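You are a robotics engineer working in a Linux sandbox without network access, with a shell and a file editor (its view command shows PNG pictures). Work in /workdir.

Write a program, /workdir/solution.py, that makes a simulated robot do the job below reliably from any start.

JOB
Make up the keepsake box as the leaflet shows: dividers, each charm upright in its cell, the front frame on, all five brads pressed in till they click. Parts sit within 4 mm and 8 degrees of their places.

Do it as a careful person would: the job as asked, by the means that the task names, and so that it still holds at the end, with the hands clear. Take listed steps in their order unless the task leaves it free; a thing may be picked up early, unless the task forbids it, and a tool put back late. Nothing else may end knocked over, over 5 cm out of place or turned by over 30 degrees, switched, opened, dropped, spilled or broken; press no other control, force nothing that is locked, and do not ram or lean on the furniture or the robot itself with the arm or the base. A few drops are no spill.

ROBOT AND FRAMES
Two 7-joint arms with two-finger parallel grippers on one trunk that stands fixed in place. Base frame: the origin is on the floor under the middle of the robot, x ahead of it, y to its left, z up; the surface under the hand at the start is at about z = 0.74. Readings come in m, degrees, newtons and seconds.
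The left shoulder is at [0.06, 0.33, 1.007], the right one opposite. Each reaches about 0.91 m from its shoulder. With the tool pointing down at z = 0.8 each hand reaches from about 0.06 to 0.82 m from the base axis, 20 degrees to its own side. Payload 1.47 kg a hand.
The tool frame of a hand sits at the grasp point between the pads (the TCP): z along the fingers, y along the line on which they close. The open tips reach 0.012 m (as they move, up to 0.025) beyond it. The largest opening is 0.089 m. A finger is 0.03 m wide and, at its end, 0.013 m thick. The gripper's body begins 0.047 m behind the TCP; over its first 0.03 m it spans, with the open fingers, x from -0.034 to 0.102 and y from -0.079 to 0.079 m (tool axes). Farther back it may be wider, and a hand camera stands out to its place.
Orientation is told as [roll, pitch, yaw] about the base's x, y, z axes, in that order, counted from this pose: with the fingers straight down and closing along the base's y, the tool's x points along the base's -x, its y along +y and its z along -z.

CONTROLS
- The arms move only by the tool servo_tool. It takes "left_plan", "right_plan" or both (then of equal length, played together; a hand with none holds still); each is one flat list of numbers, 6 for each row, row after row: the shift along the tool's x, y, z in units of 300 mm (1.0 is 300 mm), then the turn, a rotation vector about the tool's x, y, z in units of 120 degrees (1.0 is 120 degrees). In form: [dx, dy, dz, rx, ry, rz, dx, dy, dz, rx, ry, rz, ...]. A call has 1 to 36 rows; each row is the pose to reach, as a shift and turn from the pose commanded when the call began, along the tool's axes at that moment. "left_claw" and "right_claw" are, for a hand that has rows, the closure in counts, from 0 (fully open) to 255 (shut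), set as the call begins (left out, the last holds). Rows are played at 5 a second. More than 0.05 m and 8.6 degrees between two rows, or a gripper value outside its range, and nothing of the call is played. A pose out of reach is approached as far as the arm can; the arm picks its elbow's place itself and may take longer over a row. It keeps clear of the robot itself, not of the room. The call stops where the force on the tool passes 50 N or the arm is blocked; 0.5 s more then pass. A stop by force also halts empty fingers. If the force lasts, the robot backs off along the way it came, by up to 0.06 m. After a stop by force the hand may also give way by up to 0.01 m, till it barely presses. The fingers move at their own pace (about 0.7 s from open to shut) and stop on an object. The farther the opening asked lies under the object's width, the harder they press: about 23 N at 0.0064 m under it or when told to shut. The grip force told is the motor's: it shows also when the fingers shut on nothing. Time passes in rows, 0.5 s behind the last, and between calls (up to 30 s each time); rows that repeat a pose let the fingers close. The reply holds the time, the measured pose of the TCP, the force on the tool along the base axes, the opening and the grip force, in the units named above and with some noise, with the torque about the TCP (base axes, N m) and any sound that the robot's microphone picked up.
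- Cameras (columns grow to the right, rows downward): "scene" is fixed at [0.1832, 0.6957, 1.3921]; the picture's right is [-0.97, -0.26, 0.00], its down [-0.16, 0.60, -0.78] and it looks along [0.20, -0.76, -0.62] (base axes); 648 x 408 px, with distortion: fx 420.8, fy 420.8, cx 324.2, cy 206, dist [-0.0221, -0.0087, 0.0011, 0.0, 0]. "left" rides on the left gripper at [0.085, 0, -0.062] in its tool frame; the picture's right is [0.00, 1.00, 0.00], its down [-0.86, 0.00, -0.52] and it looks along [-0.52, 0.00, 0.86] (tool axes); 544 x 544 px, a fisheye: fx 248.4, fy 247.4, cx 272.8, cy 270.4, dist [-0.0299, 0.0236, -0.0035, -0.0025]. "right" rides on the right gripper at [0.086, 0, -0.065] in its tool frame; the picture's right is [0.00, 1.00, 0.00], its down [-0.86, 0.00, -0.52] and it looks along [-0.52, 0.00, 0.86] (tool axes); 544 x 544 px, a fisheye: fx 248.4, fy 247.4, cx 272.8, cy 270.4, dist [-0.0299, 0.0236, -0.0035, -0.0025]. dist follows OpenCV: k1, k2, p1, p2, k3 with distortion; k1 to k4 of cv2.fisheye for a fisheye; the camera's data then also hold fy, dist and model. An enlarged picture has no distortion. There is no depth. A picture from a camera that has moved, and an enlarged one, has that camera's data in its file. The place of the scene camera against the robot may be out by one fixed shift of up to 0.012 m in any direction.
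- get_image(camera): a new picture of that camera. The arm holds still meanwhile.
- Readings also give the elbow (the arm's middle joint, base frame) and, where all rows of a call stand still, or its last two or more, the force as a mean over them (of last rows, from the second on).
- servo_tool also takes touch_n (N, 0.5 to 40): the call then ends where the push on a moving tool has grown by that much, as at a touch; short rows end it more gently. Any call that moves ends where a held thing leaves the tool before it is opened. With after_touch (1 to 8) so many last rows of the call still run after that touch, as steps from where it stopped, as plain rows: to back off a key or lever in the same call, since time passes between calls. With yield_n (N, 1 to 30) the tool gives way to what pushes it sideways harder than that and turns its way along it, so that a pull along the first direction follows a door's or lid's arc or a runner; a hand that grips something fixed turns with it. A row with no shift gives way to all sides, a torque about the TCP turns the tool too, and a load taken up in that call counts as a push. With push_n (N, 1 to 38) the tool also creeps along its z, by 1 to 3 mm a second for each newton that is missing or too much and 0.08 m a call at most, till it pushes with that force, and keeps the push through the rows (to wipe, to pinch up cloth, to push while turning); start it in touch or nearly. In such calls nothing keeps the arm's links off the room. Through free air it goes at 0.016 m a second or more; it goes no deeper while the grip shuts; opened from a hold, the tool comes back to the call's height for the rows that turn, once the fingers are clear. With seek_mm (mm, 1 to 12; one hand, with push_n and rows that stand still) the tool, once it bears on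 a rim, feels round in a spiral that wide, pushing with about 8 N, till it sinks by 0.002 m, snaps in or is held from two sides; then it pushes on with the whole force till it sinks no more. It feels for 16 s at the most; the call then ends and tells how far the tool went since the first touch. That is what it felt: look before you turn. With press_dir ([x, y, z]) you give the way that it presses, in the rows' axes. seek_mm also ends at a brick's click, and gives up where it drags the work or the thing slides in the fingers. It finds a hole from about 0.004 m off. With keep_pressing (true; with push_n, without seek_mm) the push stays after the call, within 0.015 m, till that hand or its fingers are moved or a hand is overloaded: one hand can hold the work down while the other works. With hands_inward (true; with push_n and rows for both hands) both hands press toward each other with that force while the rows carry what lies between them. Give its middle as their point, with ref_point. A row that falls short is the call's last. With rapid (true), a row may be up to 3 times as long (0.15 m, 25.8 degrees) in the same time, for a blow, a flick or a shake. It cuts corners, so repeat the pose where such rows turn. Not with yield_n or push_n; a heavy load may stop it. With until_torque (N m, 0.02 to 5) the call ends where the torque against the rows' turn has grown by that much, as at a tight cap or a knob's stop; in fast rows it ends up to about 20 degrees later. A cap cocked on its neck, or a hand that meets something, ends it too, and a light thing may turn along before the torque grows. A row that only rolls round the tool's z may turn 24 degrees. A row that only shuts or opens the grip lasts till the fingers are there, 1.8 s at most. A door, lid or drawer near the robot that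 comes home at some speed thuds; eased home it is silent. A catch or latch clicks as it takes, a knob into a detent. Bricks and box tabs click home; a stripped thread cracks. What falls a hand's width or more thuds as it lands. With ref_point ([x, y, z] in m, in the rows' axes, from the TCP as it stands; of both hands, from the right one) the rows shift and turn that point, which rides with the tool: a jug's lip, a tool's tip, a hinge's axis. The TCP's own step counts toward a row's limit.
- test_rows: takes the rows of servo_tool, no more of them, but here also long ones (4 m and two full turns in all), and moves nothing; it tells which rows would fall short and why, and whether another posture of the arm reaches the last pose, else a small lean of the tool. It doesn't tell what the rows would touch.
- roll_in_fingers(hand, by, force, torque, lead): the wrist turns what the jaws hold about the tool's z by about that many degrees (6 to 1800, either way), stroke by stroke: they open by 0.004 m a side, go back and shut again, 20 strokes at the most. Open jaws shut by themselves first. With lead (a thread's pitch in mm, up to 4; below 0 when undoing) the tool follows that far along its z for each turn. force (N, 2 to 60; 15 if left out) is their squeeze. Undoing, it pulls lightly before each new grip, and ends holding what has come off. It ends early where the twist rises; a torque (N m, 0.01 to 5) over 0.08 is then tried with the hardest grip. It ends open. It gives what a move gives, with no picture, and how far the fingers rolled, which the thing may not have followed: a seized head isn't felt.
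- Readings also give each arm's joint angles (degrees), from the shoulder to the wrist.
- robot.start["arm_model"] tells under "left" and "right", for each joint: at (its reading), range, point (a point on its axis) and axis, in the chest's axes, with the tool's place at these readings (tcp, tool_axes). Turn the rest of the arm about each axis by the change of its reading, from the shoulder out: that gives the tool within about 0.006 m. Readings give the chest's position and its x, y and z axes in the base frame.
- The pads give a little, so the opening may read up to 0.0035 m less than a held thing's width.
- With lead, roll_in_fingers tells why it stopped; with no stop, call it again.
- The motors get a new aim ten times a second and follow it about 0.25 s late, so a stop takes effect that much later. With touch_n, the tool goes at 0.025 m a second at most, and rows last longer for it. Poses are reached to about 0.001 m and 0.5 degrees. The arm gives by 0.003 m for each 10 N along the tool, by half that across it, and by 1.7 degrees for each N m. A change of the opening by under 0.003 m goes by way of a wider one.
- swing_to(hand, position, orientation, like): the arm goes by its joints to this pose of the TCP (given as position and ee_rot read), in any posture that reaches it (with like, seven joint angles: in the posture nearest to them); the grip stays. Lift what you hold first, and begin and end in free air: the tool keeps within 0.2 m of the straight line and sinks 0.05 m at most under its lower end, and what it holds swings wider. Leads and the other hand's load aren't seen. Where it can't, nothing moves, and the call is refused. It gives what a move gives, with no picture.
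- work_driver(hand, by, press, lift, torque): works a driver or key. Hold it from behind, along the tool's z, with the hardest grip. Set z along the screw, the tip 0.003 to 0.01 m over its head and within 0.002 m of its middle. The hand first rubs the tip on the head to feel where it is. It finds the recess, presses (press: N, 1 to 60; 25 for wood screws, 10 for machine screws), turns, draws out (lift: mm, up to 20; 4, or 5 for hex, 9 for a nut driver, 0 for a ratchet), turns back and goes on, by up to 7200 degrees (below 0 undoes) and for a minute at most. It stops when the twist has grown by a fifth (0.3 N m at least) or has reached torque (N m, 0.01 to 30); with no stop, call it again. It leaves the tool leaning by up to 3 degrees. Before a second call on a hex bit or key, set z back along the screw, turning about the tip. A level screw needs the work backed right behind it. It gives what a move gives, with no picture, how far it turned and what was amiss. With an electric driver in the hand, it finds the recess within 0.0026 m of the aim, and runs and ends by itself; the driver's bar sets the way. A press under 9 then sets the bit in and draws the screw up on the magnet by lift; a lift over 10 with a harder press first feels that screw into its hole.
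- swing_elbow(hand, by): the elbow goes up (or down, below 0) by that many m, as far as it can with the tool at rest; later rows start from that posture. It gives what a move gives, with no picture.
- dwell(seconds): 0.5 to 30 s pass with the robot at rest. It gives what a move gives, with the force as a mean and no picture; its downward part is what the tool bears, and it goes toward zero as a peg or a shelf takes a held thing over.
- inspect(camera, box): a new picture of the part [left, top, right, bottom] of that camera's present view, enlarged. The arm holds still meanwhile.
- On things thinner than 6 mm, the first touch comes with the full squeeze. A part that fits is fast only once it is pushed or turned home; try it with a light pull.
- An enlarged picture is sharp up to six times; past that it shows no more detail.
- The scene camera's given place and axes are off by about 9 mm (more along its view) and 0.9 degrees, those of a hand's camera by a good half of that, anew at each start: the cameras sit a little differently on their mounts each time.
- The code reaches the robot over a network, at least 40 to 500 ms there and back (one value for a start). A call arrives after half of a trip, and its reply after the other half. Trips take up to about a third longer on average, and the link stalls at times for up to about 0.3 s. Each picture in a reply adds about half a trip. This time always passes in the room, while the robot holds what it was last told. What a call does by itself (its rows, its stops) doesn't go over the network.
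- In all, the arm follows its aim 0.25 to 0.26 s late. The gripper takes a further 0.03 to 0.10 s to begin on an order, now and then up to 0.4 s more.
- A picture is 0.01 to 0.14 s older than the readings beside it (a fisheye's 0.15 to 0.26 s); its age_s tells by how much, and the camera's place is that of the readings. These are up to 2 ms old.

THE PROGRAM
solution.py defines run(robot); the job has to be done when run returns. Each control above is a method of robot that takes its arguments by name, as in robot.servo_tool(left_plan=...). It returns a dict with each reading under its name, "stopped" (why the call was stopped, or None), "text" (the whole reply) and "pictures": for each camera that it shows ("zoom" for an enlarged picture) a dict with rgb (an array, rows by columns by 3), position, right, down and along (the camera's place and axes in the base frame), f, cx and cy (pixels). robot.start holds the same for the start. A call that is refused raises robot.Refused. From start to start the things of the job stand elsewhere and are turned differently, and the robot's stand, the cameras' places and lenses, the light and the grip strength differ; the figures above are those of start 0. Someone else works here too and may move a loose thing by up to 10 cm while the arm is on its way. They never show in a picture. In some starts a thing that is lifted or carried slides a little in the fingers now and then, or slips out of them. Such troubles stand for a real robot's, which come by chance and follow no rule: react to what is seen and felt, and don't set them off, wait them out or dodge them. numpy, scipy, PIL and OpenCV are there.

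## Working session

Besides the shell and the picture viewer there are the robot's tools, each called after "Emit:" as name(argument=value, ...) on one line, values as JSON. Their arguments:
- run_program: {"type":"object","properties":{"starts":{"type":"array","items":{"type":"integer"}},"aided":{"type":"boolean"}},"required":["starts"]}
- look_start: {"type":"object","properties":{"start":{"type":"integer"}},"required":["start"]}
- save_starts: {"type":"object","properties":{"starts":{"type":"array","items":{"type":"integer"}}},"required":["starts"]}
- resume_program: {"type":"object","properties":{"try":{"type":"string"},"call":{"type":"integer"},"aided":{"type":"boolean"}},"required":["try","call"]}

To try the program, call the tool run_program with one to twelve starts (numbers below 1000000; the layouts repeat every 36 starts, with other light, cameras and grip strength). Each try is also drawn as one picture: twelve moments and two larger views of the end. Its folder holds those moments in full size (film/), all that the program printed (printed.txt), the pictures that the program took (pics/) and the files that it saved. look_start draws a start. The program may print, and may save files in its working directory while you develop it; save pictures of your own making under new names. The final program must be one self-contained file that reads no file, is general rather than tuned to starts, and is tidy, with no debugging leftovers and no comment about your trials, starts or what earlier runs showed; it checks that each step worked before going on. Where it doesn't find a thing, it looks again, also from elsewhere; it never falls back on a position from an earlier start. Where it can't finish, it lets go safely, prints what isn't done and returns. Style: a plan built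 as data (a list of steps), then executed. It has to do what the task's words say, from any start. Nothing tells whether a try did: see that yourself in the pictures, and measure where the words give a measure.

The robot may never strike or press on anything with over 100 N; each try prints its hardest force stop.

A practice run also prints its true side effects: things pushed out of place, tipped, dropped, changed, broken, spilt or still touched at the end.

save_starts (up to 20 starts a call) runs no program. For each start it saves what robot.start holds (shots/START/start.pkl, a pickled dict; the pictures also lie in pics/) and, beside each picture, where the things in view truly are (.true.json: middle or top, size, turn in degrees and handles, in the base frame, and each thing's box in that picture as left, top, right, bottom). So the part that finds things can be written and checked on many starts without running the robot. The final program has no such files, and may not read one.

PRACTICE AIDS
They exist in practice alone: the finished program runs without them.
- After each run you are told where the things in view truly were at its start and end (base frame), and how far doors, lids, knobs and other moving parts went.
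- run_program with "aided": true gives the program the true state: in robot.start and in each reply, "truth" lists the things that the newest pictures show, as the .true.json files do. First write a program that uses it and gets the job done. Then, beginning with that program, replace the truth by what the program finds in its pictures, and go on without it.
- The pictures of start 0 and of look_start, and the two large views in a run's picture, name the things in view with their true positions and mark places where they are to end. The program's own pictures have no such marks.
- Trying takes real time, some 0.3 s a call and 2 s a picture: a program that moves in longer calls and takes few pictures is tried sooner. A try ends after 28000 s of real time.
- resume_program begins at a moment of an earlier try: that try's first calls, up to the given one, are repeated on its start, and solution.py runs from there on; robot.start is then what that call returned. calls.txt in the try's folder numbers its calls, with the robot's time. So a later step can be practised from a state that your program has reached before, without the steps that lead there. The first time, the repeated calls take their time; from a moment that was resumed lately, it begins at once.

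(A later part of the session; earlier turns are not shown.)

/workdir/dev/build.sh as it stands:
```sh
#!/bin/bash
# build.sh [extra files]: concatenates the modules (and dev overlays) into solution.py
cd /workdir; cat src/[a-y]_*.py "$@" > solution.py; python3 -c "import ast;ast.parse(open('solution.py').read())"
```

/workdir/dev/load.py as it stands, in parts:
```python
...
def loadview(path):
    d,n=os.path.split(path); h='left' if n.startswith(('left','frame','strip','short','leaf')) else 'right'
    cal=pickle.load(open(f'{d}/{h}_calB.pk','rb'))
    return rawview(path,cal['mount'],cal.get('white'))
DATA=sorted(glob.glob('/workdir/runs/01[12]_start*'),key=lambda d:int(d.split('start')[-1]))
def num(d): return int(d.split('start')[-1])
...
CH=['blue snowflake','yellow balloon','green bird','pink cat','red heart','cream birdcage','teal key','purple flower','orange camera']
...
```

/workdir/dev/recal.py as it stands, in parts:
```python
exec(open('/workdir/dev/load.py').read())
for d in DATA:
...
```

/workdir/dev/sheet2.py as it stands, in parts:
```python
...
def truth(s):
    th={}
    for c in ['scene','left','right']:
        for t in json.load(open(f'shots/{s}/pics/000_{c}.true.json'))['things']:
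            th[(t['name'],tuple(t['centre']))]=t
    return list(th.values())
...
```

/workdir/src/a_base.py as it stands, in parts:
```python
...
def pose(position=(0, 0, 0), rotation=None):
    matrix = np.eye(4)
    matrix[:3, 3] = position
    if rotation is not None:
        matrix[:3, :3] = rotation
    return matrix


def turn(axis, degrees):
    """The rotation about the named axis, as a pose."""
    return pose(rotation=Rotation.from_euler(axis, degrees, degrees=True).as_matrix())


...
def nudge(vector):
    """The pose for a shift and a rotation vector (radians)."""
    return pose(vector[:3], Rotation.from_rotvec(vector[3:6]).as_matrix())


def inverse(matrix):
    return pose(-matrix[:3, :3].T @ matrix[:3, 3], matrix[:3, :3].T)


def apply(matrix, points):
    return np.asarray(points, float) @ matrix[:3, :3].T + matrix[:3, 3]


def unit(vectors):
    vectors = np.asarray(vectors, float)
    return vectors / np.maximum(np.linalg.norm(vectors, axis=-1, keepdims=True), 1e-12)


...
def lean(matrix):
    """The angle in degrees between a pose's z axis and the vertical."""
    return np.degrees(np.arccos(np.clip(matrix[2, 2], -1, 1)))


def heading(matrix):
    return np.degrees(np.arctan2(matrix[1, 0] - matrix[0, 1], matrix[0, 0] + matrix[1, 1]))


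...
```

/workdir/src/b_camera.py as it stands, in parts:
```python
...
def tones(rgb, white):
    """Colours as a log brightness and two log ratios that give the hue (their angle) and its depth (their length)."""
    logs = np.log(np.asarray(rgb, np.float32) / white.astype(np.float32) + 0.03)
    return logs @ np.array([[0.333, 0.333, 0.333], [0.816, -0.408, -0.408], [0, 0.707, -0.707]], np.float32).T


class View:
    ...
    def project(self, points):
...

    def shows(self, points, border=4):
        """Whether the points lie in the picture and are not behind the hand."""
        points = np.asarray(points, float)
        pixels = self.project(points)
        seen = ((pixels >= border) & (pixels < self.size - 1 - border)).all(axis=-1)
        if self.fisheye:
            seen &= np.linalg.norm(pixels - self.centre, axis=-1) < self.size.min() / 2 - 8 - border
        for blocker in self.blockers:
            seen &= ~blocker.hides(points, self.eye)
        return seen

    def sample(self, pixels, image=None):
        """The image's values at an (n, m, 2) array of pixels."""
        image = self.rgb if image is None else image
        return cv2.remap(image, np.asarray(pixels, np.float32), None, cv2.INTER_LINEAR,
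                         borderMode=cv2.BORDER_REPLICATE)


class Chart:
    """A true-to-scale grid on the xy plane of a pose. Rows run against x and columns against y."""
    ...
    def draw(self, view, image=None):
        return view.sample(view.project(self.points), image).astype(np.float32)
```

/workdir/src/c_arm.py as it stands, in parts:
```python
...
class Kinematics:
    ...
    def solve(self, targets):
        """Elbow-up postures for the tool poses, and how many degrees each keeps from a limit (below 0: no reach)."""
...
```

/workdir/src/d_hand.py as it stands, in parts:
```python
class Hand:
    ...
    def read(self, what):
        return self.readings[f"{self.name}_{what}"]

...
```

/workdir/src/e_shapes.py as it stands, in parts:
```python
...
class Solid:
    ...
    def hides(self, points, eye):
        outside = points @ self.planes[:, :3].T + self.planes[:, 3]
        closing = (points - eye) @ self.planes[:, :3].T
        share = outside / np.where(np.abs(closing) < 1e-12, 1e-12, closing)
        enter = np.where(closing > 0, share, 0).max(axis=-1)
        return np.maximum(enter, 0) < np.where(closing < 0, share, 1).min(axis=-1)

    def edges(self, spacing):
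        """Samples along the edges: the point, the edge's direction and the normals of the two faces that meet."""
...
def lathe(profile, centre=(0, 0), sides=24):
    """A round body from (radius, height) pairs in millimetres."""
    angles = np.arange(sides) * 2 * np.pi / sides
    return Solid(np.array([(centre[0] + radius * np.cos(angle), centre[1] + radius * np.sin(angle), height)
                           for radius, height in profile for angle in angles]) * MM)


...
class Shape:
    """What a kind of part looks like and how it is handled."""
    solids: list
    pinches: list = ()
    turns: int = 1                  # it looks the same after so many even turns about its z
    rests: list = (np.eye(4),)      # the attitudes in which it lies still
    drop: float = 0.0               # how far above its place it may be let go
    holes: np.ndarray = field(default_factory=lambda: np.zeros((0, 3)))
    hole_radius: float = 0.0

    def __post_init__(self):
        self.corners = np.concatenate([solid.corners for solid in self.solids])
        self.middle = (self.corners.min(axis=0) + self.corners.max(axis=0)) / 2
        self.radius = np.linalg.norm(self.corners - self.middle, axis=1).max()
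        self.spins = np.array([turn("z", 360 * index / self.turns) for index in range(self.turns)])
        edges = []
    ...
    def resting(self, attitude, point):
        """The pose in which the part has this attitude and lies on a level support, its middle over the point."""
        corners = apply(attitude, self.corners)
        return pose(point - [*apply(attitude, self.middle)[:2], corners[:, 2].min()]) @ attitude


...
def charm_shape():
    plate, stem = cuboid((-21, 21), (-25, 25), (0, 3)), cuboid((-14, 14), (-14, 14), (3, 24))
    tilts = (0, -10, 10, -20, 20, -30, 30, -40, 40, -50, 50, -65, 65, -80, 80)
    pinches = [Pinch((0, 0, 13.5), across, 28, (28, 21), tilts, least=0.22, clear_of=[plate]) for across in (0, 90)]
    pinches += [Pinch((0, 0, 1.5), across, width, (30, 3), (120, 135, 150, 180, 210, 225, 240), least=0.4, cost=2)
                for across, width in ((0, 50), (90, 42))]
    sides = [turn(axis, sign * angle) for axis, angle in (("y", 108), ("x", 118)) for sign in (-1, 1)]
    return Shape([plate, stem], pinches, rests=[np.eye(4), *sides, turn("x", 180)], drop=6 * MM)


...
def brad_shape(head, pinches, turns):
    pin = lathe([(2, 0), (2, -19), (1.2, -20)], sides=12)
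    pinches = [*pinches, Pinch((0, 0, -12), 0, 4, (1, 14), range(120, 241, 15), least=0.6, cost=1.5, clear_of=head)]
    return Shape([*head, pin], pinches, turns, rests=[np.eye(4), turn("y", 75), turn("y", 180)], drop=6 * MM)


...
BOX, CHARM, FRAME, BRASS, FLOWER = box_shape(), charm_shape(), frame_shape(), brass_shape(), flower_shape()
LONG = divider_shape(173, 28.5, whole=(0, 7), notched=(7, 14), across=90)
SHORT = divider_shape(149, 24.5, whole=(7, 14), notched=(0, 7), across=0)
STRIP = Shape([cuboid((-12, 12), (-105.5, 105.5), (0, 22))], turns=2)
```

```bash
cd /workdir; cat > src/f2_parts.py <<'E'
@dataclass(frozen=True)
class Colour:
    """Ranges of hue (degrees) and of its depth, and the greatest brightness, in the terms of tones()."""
    hue: float
    spread: float
    depth: tuple
    brightest: float = 1.0

    def likeness(self, tone):
        light, red, green = np.moveaxis(tone, -1, 0)
        depth = np.hypot(red, green)
        astray = np.abs((np.degrees(np.arctan2(green, red)) - self.hue + 180) % 360 - 180)
        slopes = ((self.spread - astray) / (0.7 * self.spread), (depth - self.depth[0]) / (0.3 * self.depth[0]),
                  (self.depth[1] - depth) / 0.1, (self.brightest - light) / 0.3)
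        return np.prod([np.clip(0.5 + slope, 0, 1) for slope in slopes], axis=0)


@dataclass(eq=False)
class Kind:
    name: str
    shape: Shape
    colours: list
    icon: str = ""

    def likeness(self, tone):
        return np.max([colour.likeness(tone) for colour in self.colours], axis=0)


def shadow(shape, place, eye, chart):
    """The cells of a chart that the part covers, as seen from the eye."""
    cover = np.zeros(chart.shape, np.uint8)
    eye = apply(inverse(chart.plane), eye)
    for solid in shape.solids:
        rays = apply(inverse(chart.plane) @ place, solid.corners) - eye
        cells = chart.reach - (eye - rays * eye[2] / rays[:, 2:])[:, :2] / chart.step
        cv2.fillConvexPoly(cover, cv2.convexHull(np.round(16 * cells[:, ::-1]).astype(np.int32)), 1, shift=4)
    return cover


def match(shape, places, eye, chart, image):
    """Slides the part's outline in each of the poses over a chart of likeness. Gives (score, pose), best first."""
    band = int(np.ceil(max(4 * MM, shape.radius / 12) / chart.step))
    patch = Chart(chart.plane, 1.35 * shape.radius + band * chart.step, chart.step)
    padded = cv2.copyMakeBorder(image.astype(np.float32), *[patch.reach[0]] * 4, cv2.BORDER_CONSTANT, value=0)
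    found = []
    for place in places:
        cover = shadow(shape, place, eye, patch)
        around = cv2.dilate(cover, np.ones((2 * band + 1,) * 2, np.uint8)) - cover
        model = cover.astype(np.float32) - 0.7 * around
        scores = cv2.matchTemplate(padded, model.astype(np.float32), cv2.TM_CCORR) / max(cover.sum(), 1)
        cell = np.unravel_index(scores.argmax(), scores.shape)
        found.append((scores[cell], pose(chart.point(cell) - chart.plane[:3, 3]) @ place))
    return sorted(found, key=lambda option: -option[0])


def edge_marks(kind, view, place, reach):
    """Looks across each edge that the view should show, as far as the reach, for the nearest step in colour.

    Gives the edge points, the directions across them, how far along those the steps lie and how clear they are."""
    shape, eye = kind.shape, apply(inverse(place), view.eye)
    point, along, first, second = shape.edges.transpose(1, 0, 2)
    sight = unit(eye - point)
    facing = np.sort([(first * sight).sum(axis=1), (second * sight).sum(axis=1)], axis=0)
    rim = (facing[0] < 0) & (facing[1] > 0)
    crease = (facing[0] > 0.12) & ((first * second).sum(axis=1) < 0.5)
    chosen = np.flatnonzero((rim | crease) & (np.abs((along * sight).sum(axis=1)) < 0.93))
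    lifted = point[chosen] + 0.2 * MM * (first + second)[chosen]
    hidden = np.any([solid.hides(lifted, eye) for solid in [*shape.solids, *shape.trimmings]], axis=0)
    chosen = chosen[~hidden & view.shows(apply(place, lifted))]
    across = unit(np.cross(along[chosen], sight[chosen]))
    across *= np.where((across * (first + second)[chosen]).sum(axis=1, keepdims=True) < 0, -1, 1)
    points, across, along = apply(place, point[chosen]), across @ place[:3, :3].T, along[chosen] @ place[:3, :3].T
    if not len(points):
        return points, across, np.zeros(0), np.zeros(0)
    step = max(reach / 12, 0.6 * view.grain(points))
    offsets = np.arange(-17, 18) * step
    probes = points[:, None] + offsets[:, None] * across[:, None]
    rgb = sum(view.sample(view.project(probes + aside * along[:, None])) / 3 for aside in (-0.5 * MM, 0, 0.5 * MM))
    tone = tones(rgb, view.white)
    rise = tone[:, 4:] + tone[:, 3:-1] - tone[:, 1:-3] - tone[:, :-4]
    steep = np.linalg.norm(rise * (0.5, 1.2, 1.2), axis=-1)[:, 1:-1]
    like = kind.likeness(tone)
    within, beyond, offsets = like[:, :-6], like[:, 6:], offsets[3:-3]
    clear = np.tanh(steep / 0.15) * (0.2 + 0.8 * within) * np.where(rim[chosen, None], 1 - 0.5 * beyond, 0.2 + 0.8 * beyond)
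    peaks = (steep[:, 1:-1] >= steep[:, :-2]) & (steep[:, 1:-1] > steep[:, 2:])
    merit = clear[:, 1:-1] * peaks * np.exp(-(offsets[1:-1] / reach) ** 2)
    rows, best = np.arange(len(points)), merit.argmax(axis=1) + 1
    before, at, after = (steep[rows, best + side] for side in (-1, 0, 1))
    finer = np.clip(0.5 * (after - before) / np.maximum(2 * at - before - after, 1e-6), -0.5, 0.5)
    return points, across, offsets[best] + finer * step, clear[rows, best] * (merit.max(axis=1) > 0)


def fit_edges(kind, views, guess, doubt=(0.01, 0.01, 0.01, 0.3, 0.3, 0.3), reaches=(5, 3.5, 2.5, 1.6, 1, 1), axes=None):
    """Moves the guess till the part's edges lie on those in the views. Gives the pose and how well they agree (0 to 1).

    The doubt is that of the guess: three shifts and three turns, along the given axes or else the base's."""
    place = guess
    prior = np.kron(np.eye(2), np.eye(3) if axes is None else axes.T) / np.array(doubt)[:, None]
    for reach in np.array(reaches) * MM:
        middle = apply(place, kind.shape.middle)
        points, across, offsets, clear = (np.concatenate(part) for part in zip(*(
            edge_marks(kind, view, place, reach) for view in views)))
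        slopes = np.hstack([across, np.cross(points - middle, across)])
        moved = np.array([*(middle - apply(guess, kind.shape.middle)),
                          *Rotation.from_matrix(place[:3, :3] @ guess[:3, :3].T).as_rotvec()])
        change, misses = np.zeros(6), offsets
        for tolerance in (reach, reach / 2, reach / 4):
            weights = clear / (1 + (misses / tolerance) ** 2) ** 2 / (1.5 * reach) ** 2
            change = np.linalg.solve(slopes.T * weights @ slopes + prior.T @ prior,
                                     slopes.T * weights @ offsets - prior.T @ prior @ moved)
            misses = offsets - slopes @ change
        place = pose(middle) @ nudge(change) @ pose(-middle) @ place
    agreement = np.minimum(clear / 0.5, 1) * np.exp(-(misses / (0.5 * MM)) ** 2)
    return place, agreement.sum() / max(len(agreement), 20)


def locate(kind, views, point, reach, floor, known=()):
    """The pose of a part that lies on the floor's height within reach of the point, and how well the views agree."""
    shape, view = kind.shape, views[-1]
    chart = Chart(pose((*point[:2], floor + 5 * MM)), reach + shape.radius, max(0.6 * MM, shape.radius / 50))
    image = kind.likeness(tones(chart.draw(view), view.white)) * view.shows(chart.points)
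    guesses = list(known)
    for rest in shape.rests:
        upright = rest[2, 2] ** 2 > 0.9
        yaws = np.arange(0, 360 / (shape.likeness_turns if upright else 1), min(15, 0.5 / shape.radius))
        places = [shape.resting(turn("z", yaw) @ rest, np.array([*point[:2], floor])) for yaw in yaws]
        guesses += match(shape, places, view.eye, chart, image)[:3]
    guesses = [place for _, place in sorted(guesses, key=lambda guess: -guess[0])[:7]]
    fits = [fit_edges(kind, views, guess) for guess in guesses]
    return max(fits, key=lambda fit: fit[1])


E
python3 - <<'E'
s=open('/workdir/src/b_camera.py').read()
s=s.replace('''    def shows(self''','''    def grain(self, points):
        """The size of a pixel at the points."""
        return np.linalg.norm(np.mean(points, axis=0) - self.eye) / self.focal[0]

    def shows(self''')
s=s.replace('''        return cv2.remap(image, np.asarray(pixels, np.float32), None, cv2.INTER_LINEAR,
                         borderMode=cv2.BORDER_REPLICATE)''','''        return cv2.remap(image, np.asarray(pixels, np.float32), None, cv2.INTER_LINEAR,
                         borderMode=cv2.BORDER_REPLICATE).astype(np.float32)''').replace("image).astype(np.float32)\n","image)\n")
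open('/workdir/src/b_camera.py','w').write(s)
s=open('/workdir/src/e_shapes.py').read()
s=s.replace("    holes: np.ndarray","    trimmings: list = ()            # further solids, which only hide things\n    likeness_turns: int = 2\n    holes: np.ndarray")
s=s.replace('turn("x", 180)], drop=6 * MM)','turn("x", 180)], drop=6 * MM,\n                 trimmings=[lathe([(12, 24), (12, 26)], sides=8)])')
s=s.replace('turn("y", 180)], drop=6 * MM)','turn("y", 180)], drop=6 * MM, likeness_turns=turns)')
open('/workdir/src/e_shapes.py','w').write(s)
E
cat > src/f3_kinds.py <<'E'
WALNUT, GOLD = Colour(36, 9, (0.22, 0.63), -0.72), Colour(47, 6.5, (0.54, 2))
LONG_DIVIDER, SHORT_DIVIDER = Kind("long divider", LONG, [WALNUT]), Kind("short divider", SHORT, [WALNUT])
FRONT_FRAME = Kind("front frame", FRAME, [Colour(24, 9, (0.16, 0.55))])
BRAD_STRIP = Kind("brad strip", STRIP, [Colour(38, 5.5, (0.26, 0.54))])
BRASS_BRAD = Kind("brass brad", BRASS, [GOLD])
FLOWER_BRAD = Kind("flower brad", FLOWER, [Colour(-1, 12, (0.42, 2)), GOLD])
CHARMS = [Kind("snowflake charm", CHARM, [Colour(-140, 18, (0.22, 2))]),
          Kind("balloon charm", CHARM, [Colour(49, 8, (0.5, 2))]),
          Kind("bird charm", CHARM, [Colour(100, 26, (0.18, 2))]),
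          Kind("cat charm", CHARM, [Colour(-16, 16, (0.17, 0.5))]),
          Kind("heart charm", CHARM, [Colour(3, 11, (0.42, 2))]),
          Kind("birdcage charm", CHARM, [Colour(44, 11, (0.125, 0.34))]),
          Kind("key charm", CHARM, [Colour(179, 20, (0.2, 2))]),
          Kind("flower charm", CHARM, [Colour(-76, 32, (0.15, 2))]),
          Kind("camera charm", CHARM, [Colour(30, 7.5, (0.57, 2))])]


E
mv src/f_vision.py src/f1_vision.py; sed -i 's/\[a-y\]_\*/[a-y]*_*/' dev/load.py dev/build.sh
cat >> dev/load.py <<'E'
def overlay(kind,view,place,tag='',colour=(0,255,0)):
    im=view.rgb.copy()
    if place is not None:
        p,a,o,c=edge_marks(kind,view,place,1*MM)
        for q,oo,cc in zip(view.project(p),o,c):
            cv2.circle(im,tuple(np.round(q*8).astype(int).tolist()),9,colour if abs(oo)<0.5*MM and cc>.25 else (255,0,255),-1,cv2.LINE_AA,3)
    im=im[::-1,::-1].copy(); cv2.putText(im,tag,(4,26),0,0.9,(255,0,0),2); return im
def sheet(ims,cols=4,scale=0.7,out='/workdir/view/a.png'):
    ims=[cv2.resize(i,None,fx=scale,fy=scale,interpolation=cv2.INTER_AREA) for i in ims]
    ims+=[ims[0]*0]*(-len(ims)%cols)
    cv2.imwrite(out,np.vstack([np.hstack(ims[i:i+cols]) for i in range(0,len(ims),cols)])[...,::-1])
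E
cat > dev/t_charm.py <<'E'
exec(open('/workdir/dev/load.py').read())
rng=np.random.default_rng(0); rows=[]; bad=[]; t0=time.time(); NV=int(sys.argv[1])
for d in DATA[::int(sys.argv[2])]:
    s=num(d)
    for t in truth(s):
        if 'mount' not in t['name']: continue
        n=t['name'].split()[0]; kind=CHARMS[[c.split()[0] for c in CH].index(n)]
        if not os.path.exists(f'{d}/{n}_1.pkl'): continue
        vs=[loadview(f'{d}/{n}_{k}.pkl') for k in range(NV)]
        P,q=locate(kind,vs,np.array(t['centre'])+rng.normal(0,.004,3),0.02,0.745)
        e=(apply(P,[0,0,.013])-t['centre'])*1000; dy=(heading(P)-t['yaw']-90+90)%180-90; dt=lean(P)-t['tilt']
        rows.append([*e,dy,dt,q,t['tilt']])
        if q<0.6 or (t['tilt']==0 and np.abs(e).max()>1.3) or abs(dy)>3 or abs(dt)>3:
            print(s,n,np.round(rows[-1],2)); bad+=[overlay(kind,v,P,f'{s} {q:.2f}') for v in vs]
rows=np.array(rows); f=rows[rows[:,6]==0]; print(len(rows),'median',np.median(f,0),'\nstd',f.std(0),'q pct',np.percentile(rows[:,5],[1,10,50]),'%.2fs each'%((time.time()-t0)/len(rows)))
if bad: sheet(bad[:12])
E
python3 dev/t_charm.py 2 1
```

```text
1 cream [  0.56  -0.26 -23.22  16.94 178.06   0.73   0.  ]
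2 cream [  0.55   0.29 -22.2   85.72 178.34   0.7    0.  ]
4 orange [ -0.04   0.21 -22.54  14.96 178.25   0.86   0.  ]
5 orange [ -0.33  -0.65 -21.41 -86.39 176.8    0.76   0.  ]
9 yellow [-0.18 -0.16  1.57  0.28  1.92  0.76  0.  ]
10 yellow [-0.03 -0.02  1.32  0.28  0.84  0.78  0.  ]
12 cream [  0.24   0.23 -22.6   63.13 178.84   0.84   0.  ]
12 orange [  0.64   0.61 -21.42 -55.49 177.21   0.84   0.  ]
14 green [  0.2    0.24 -22.18  29.49 178.72   0.85   0.  ]
14 red [  0.1   -0.02 -22.42   1.86 178.09   0.7    0.  ]
14 purple [-0.78 -0.77  0.63  0.38  2.45  0.59  0.  ]
14 orange [ 0.01 -0.49 -0.64  0.44  0.25  0.58  0.  ]
25 green [ -0.05  -0.12 -23.25 -75.98 179.37   0.9    0.  ]
25 orange [ -0.11   0.38 -21.91  -4.48 178.47   0.86   0.  ]
27 cream [-0.09  0.13  1.13  0.63  1.72  0.59  0.  ]
27 purple [  0.05   0.21 -23.29  70.45 179.48   0.82   0.  ]
29 yellow [-0.07 -0.18  1.41  0.36  0.4   0.79  0.  ]
29 pink [0.43 0.13 2.08 0.88 3.27 0.7  0.  ]
29 orange [  0.52   0.34 -21.25  52.45 178.22   0.83   0.  ]
31 blue [ 0.11 -0.08  0.01 -1.85  0.29  0.55 16.  ]
31 yellow [ 0.44  0.05  3.06 -0.06 -6.17  0.62 19.  ]
31 purple [  0.11  -0.03 -22.34 -87.2  178.53   0.7    0.  ]
35 yellow [ 0.53 -0.61  0.28  0.2   2.34  0.6   0.  ]
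35 orange [  0.16   0.35 -22.74 -42.46 178.9    0.9    0.  ]
116 median [ 0.0098 -0.0101  0.1609  0.0958  0.7354  0.7341  0.    ] 
std [ 0.3001  0.358   7.7346 21.0726 60.6154  0.0713  0.    ] q pct [0.5847 0.6514 0.7339] 0.92s each
```

View /workdir/view/a.png

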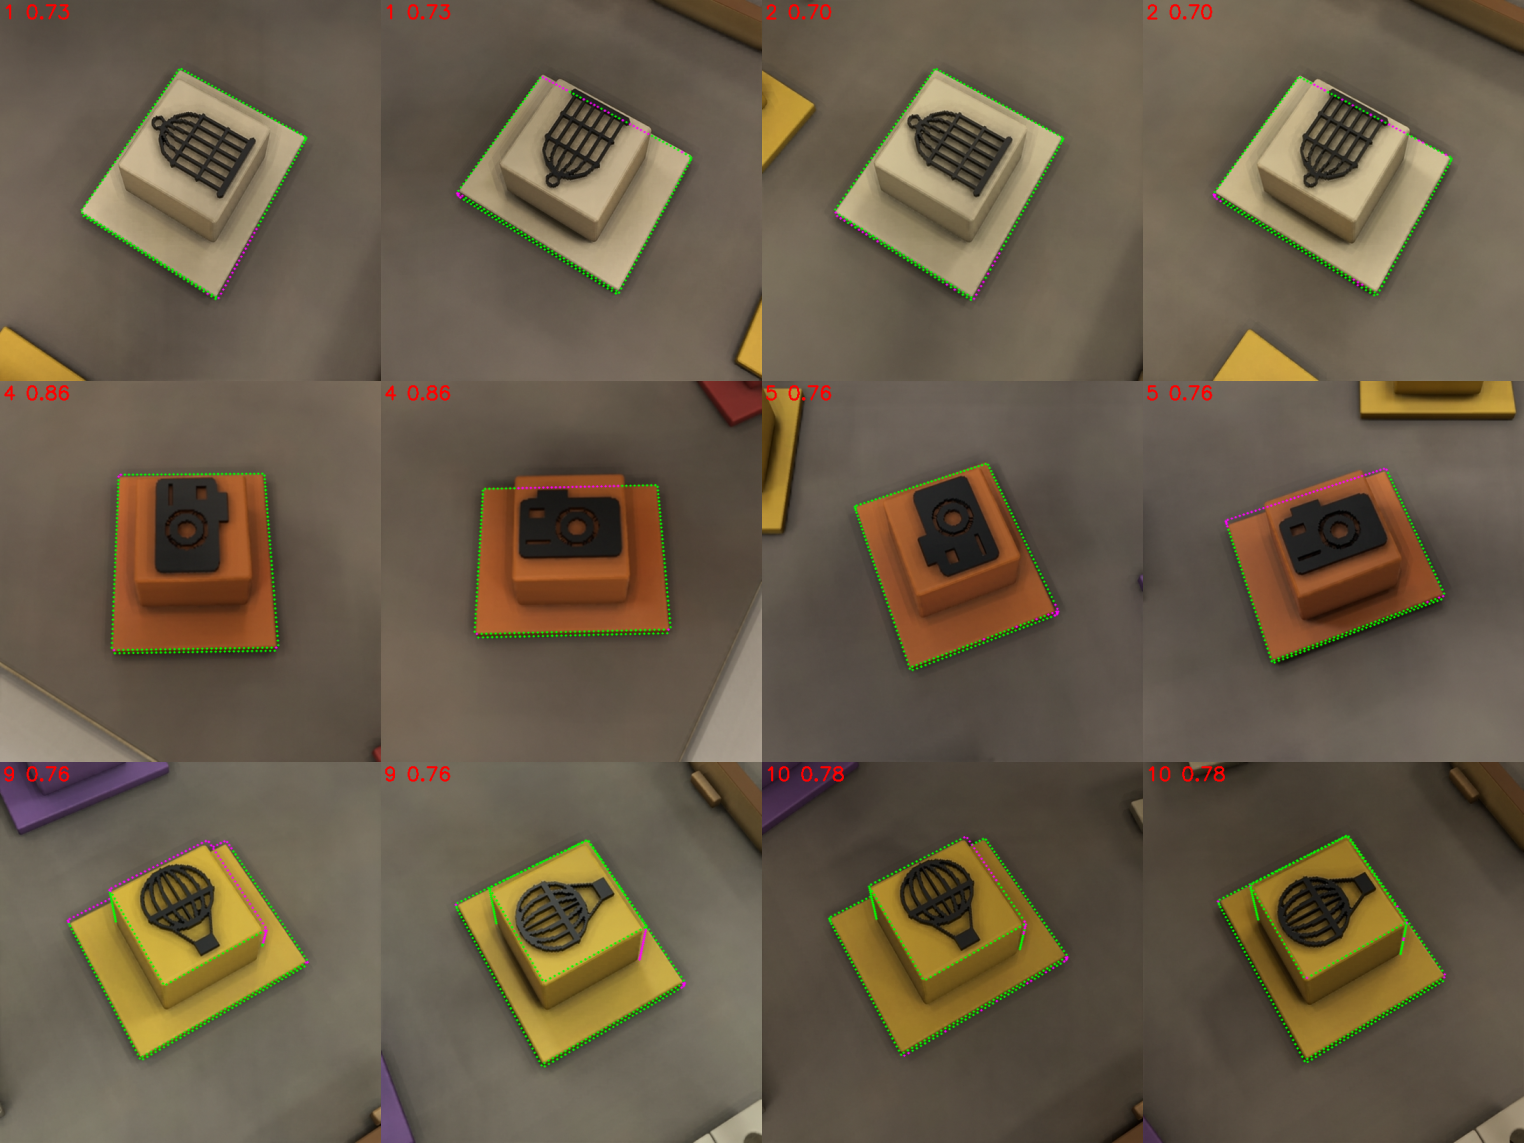

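```bash
cd /workdir; ls; wc -l src/*; cat dev/build.sh; cat src/a_base.py src/b_camera.py
```

```text
dev
pics
runs
shots
solution.py
src
start0
view
  122 src/a_base.py
   94 src/b_camera.py
  112 src/c_arm.py
  117 src/d_hand.py
  186 src/e_shapes.py
   99 src/f1_vision.py
  132 src/f2_parts.py
   17 src/f3_kinds.py
   93 src/g_room.py
   79 src/h_planner.py
 1051 total
#!/bin/bash
# build.sh [extra files]: concatenates the modules (and dev overlays) into solution.py
cd /workdir; cat src/[a-y]*_*.py "$@" > solution.py; python3 -c "import ast;ast.parse(open('solution.py').read())"
"""Makes up the keepsake box: dividers, charms, front frame and brads, in the leaflet's order.

Lengths are in metres. Poses are 4 x 4 matrices in the base frame. A part's own frame has its origin in the middle of
its underside (a brad's: under its head) and, once the part is in the box, the box's axes: x toward the hanger, z up.
"""
import itertools
from dataclasses import dataclass, field

import cv2
import numpy as np
from scipy.optimize import least_squares
from scipy.spatial import ConvexHull
from scipy.spatial.transform import Rotation

MM = 0.001
UP = np.array([0.0, 0.0, 1.0])


class Trouble(Exception):
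    """An action did not work out; the step that it belongs to may be tried again."""


# ---------------------------------------------------------------------------------------------------------- geometry

def pose(position=(0, 0, 0), rotation=None):
    matrix = np.eye(4)
    matrix[:3, 3] = position
    if rotation is not None:
        matrix[:3, :3] = rotation
    return matrix


def turn(axis, degrees):
    """The rotation about the named axis, as a pose."""
    return pose(rotation=Rotation.from_euler(axis, degrees, degrees=True).as_matrix())


def shift(x=0.0, y=0.0, z=0.0):
    return pose((x, y, z))


def nudge(vector):
    """The pose for a shift and a rotation vector (radians)."""
    return pose(vector[:3], Rotation.from_rotvec(vector[3:6]).as_matrix())


def inverse(matrix):
    return pose(-matrix[:3, :3].T @ matrix[:3, 3], matrix[:3, :3].T)


def apply(matrix, points):
    return np.asarray(points, float) @ matrix[:3, :3].T + matrix[:3, 3]


def unit(vectors):
    vectors = np.asarray(vectors, float)
    return vectors / np.maximum(np.linalg.norm(vectors, axis=-1, keepdims=True), 1e-12)


def gap(first, second):
    """How far two poses are apart: metres and degrees."""
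    angle = Rotation.from_matrix(first[:3, :3].T @ second[:3, :3]).magnitude()
    return np.linalg.norm(first[:3, 3] - second[:3, 3]), np.degrees(angle)


def lean(matrix):
    """The angle in degrees between a pose's z axis and the vertical."""
    return np.degrees(np.arccos(np.clip(matrix[2, 2], -1, 1)))


def heading(matrix):
    return np.degrees(np.arctan2(matrix[1, 0] - matrix[0, 1], matrix[0, 0] + matrix[1, 1]))


def between(first, second, share):
    rotation = Rotation.from_matrix(first[:3, :3].T @ second[:3, :3]).as_rotvec()
    return pose(first[:3, 3] + share * (second[:3, 3] - first[:3, 3]),
                first[:3, :3] @ Rotation.from_rotvec(share * rotation).as_matrix())


def raised(matrix, height):
    return shift(z=height) @ matrix


@dataclass
class Block:
    """A cuboid: the pose of its middle and its half sizes."""
    pose: np.ndarray
    half: np.ndarray

    def moved(self, matrix):
        return Block(matrix @ self.pose, self.half)

    def corners(self):
        return apply(self.pose, np.array(list(itertools.product((-1, 1), repeat=3))) * self.half)

    def distance(self, points):
        """The signed distance of points from the surface."""
        return self.distance_within(np.moveaxis((points - self.pose[:3, 3]) @ self.pose[:3, :3], -1, 0))

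    def distance_within(self, coordinates):
        """The same for points given as the arrays of their x, y and z in the cuboid's own frame."""
        x, y, z = (np.abs(values) - float(half) for values, half in zip(coordinates, self.half))
        outside = np.sqrt(np.maximum(x, 0) ** 2 + np.maximum(y, 0) ** 2 + np.maximum(z, 0) ** 2)
        return outside + np.minimum(np.maximum(np.maximum(x, y), z), 0)

    def hides(self, points, eye, margin=0.0):
        """Whether the cuboid, grown by the margin, lies between each point and the eye."""
        start = (points - self.pose[:3, 3]) @ self.pose[:3, :3]
        way = (eye - points) @ self.pose[:3, :3]
        way = np.where(np.abs(way) < 1e-9, 1e-9, way)
        near, far = (-self.half - margin - start) / way, (self.half + margin - start) / way
        enter, leave = np.minimum(near, far).max(axis=-1), np.maximum(near, far).min(axis=-1)
        return (enter < leave) & (leave > 0) & (enter < 1)


def block(x, y, z):
    """The cuboid with these ranges, given in millimetres."""
    ranges = np.sort(np.array([x, y, z], float), axis=1) * MM
    return Block(pose(ranges.mean(axis=1)), (ranges[:, 1] - ranges[:, 0]) / 2)


# ----------------------------------------------------------------------------------------------------------- pictures

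def tones(rgb, white):
    """Colours as a log brightness and two log ratios that give the hue (their angle) and its depth (their length)."""
    logs = np.log(np.asarray(rgb, np.float32) / white.astype(np.float32) + 0.03)
    return logs @ np.array([[0.333, 0.333, 0.333], [0.816, -0.408, -0.408], [0, 0.707, -0.707]], np.float32).T


class View:
    """A picture from a hand's camera, with the tool's pose and the camera's pose in the tool frame (its mount)."""

    def __init__(self, picture, tool, mount, white, blockers):
        self.picture, self.tool, self.white, self.blockers = picture, tool, white, blockers
        self.rgb = np.ascontiguousarray(picture["rgb"])
        self.focal = np.array([picture["f"], picture.get("fy", picture["f"])])
        self.centre = np.array([picture["cx"], picture["cy"]])
        self.fisheye = picture.get("model") == "fisheye"
        self.dist = picture.get("dist")
        self.size = np.array(self.rgb.shape[1::-1])
        self.remount(mount)

    def remount(self, mount):
        self.mount, self.pose = mount, self.tool @ mount
        self.eye = self.pose[:3, 3]

    def _bend(self, angle):
        return 1 + sum(k * angle ** (2 * n + 2) for n, k in enumerate(self.dist))

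    def project(self, points):
        local = (np.asarray(points, float) - self.eye) @ self.pose[:3, :3]
        side, depth = local[..., :2], local[..., 2:]
        if self.fisheye:
            radius = np.maximum(np.linalg.norm(side, axis=-1, keepdims=True), 1e-12)
            angle = np.arctan2(radius, depth)
            flat = side / radius * angle * self._bend(np.minimum(angle, 1.4))
        else:
            flat = side / np.maximum(depth, 1e-3)
        return flat * self.focal + self.centre

    def rays(self, pixels):
        flat = (np.asarray(pixels, float) - self.centre) / self.focal
        if self.fisheye:
            bent = angle = np.maximum(np.linalg.norm(flat, axis=-1, keepdims=True), 1e-12)
            for _ in range(6):
                angle = bent / self._bend(np.minimum(angle, 1.4))
            local = np.concatenate([flat / bent * np.sin(angle), np.cos(angle)], axis=-1)
        else:
            local = np.concatenate([flat, np.ones_like(flat[..., :1])], axis=-1)
        return unit(local) @ self.pose[:3, :3].T

    def on_level(self, pixels, height):
        """Where the pixels' rays meet the level plane at that height."""
        rays = self.rays(pixels)
        return self.eye + rays * (height - self.eye[2]) / np.minimum(rays[..., 2:], -1e-6)

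    def grain(self, points):
        """The size of a pixel at the points."""
        return np.linalg.norm(np.mean(points, axis=0) - self.eye) / self.focal[0]

    def shows(self, points, border=4):
        """Whether the points lie in the picture and are not behind the hand."""
        points = np.asarray(points, float)
        pixels = self.project(points)
        seen = ((pixels >= border) & (pixels < self.size - 1 - border)).all(axis=-1)
        if self.fisheye:
            seen &= np.linalg.norm(pixels - self.centre, axis=-1) < self.size.min() / 2 - 8 - border
        for blocker in self.blockers:
            seen &= ~blocker.hides(points, self.eye)
        return seen

    def sample(self, pixels, image=None):
        """The image's values at an (n, m, 2) array of pixels."""
        image = self.rgb if image is None else image
        return cv2.remap(image, np.asarray(pixels, np.float32), None, cv2.INTER_LINEAR,
                         borderMode=cv2.BORDER_REPLICATE).astype(np.float32)


class Chart:
    """A true-to-scale grid on the xy plane of a pose. Rows run against x and columns against y."""

    def __init__(self, plane, half, step):
        self.plane, self.step = plane, step
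        self.reach = np.round(np.broadcast_to(half, 2) / step).astype(int)
        self.shape = tuple(2 * self.reach + 1)
        self.points = self.point(np.stack(np.indices(self.shape), axis=-1))

    def point(self, cells):
        flat = (self.reach - np.asarray(cells, float)) * self.step
        return apply(self.plane, np.concatenate([flat, np.zeros_like(flat[..., :1])], axis=-1))

    def draw(self, view, image=None):
        return view.sample(view.project(self.points), image)
```

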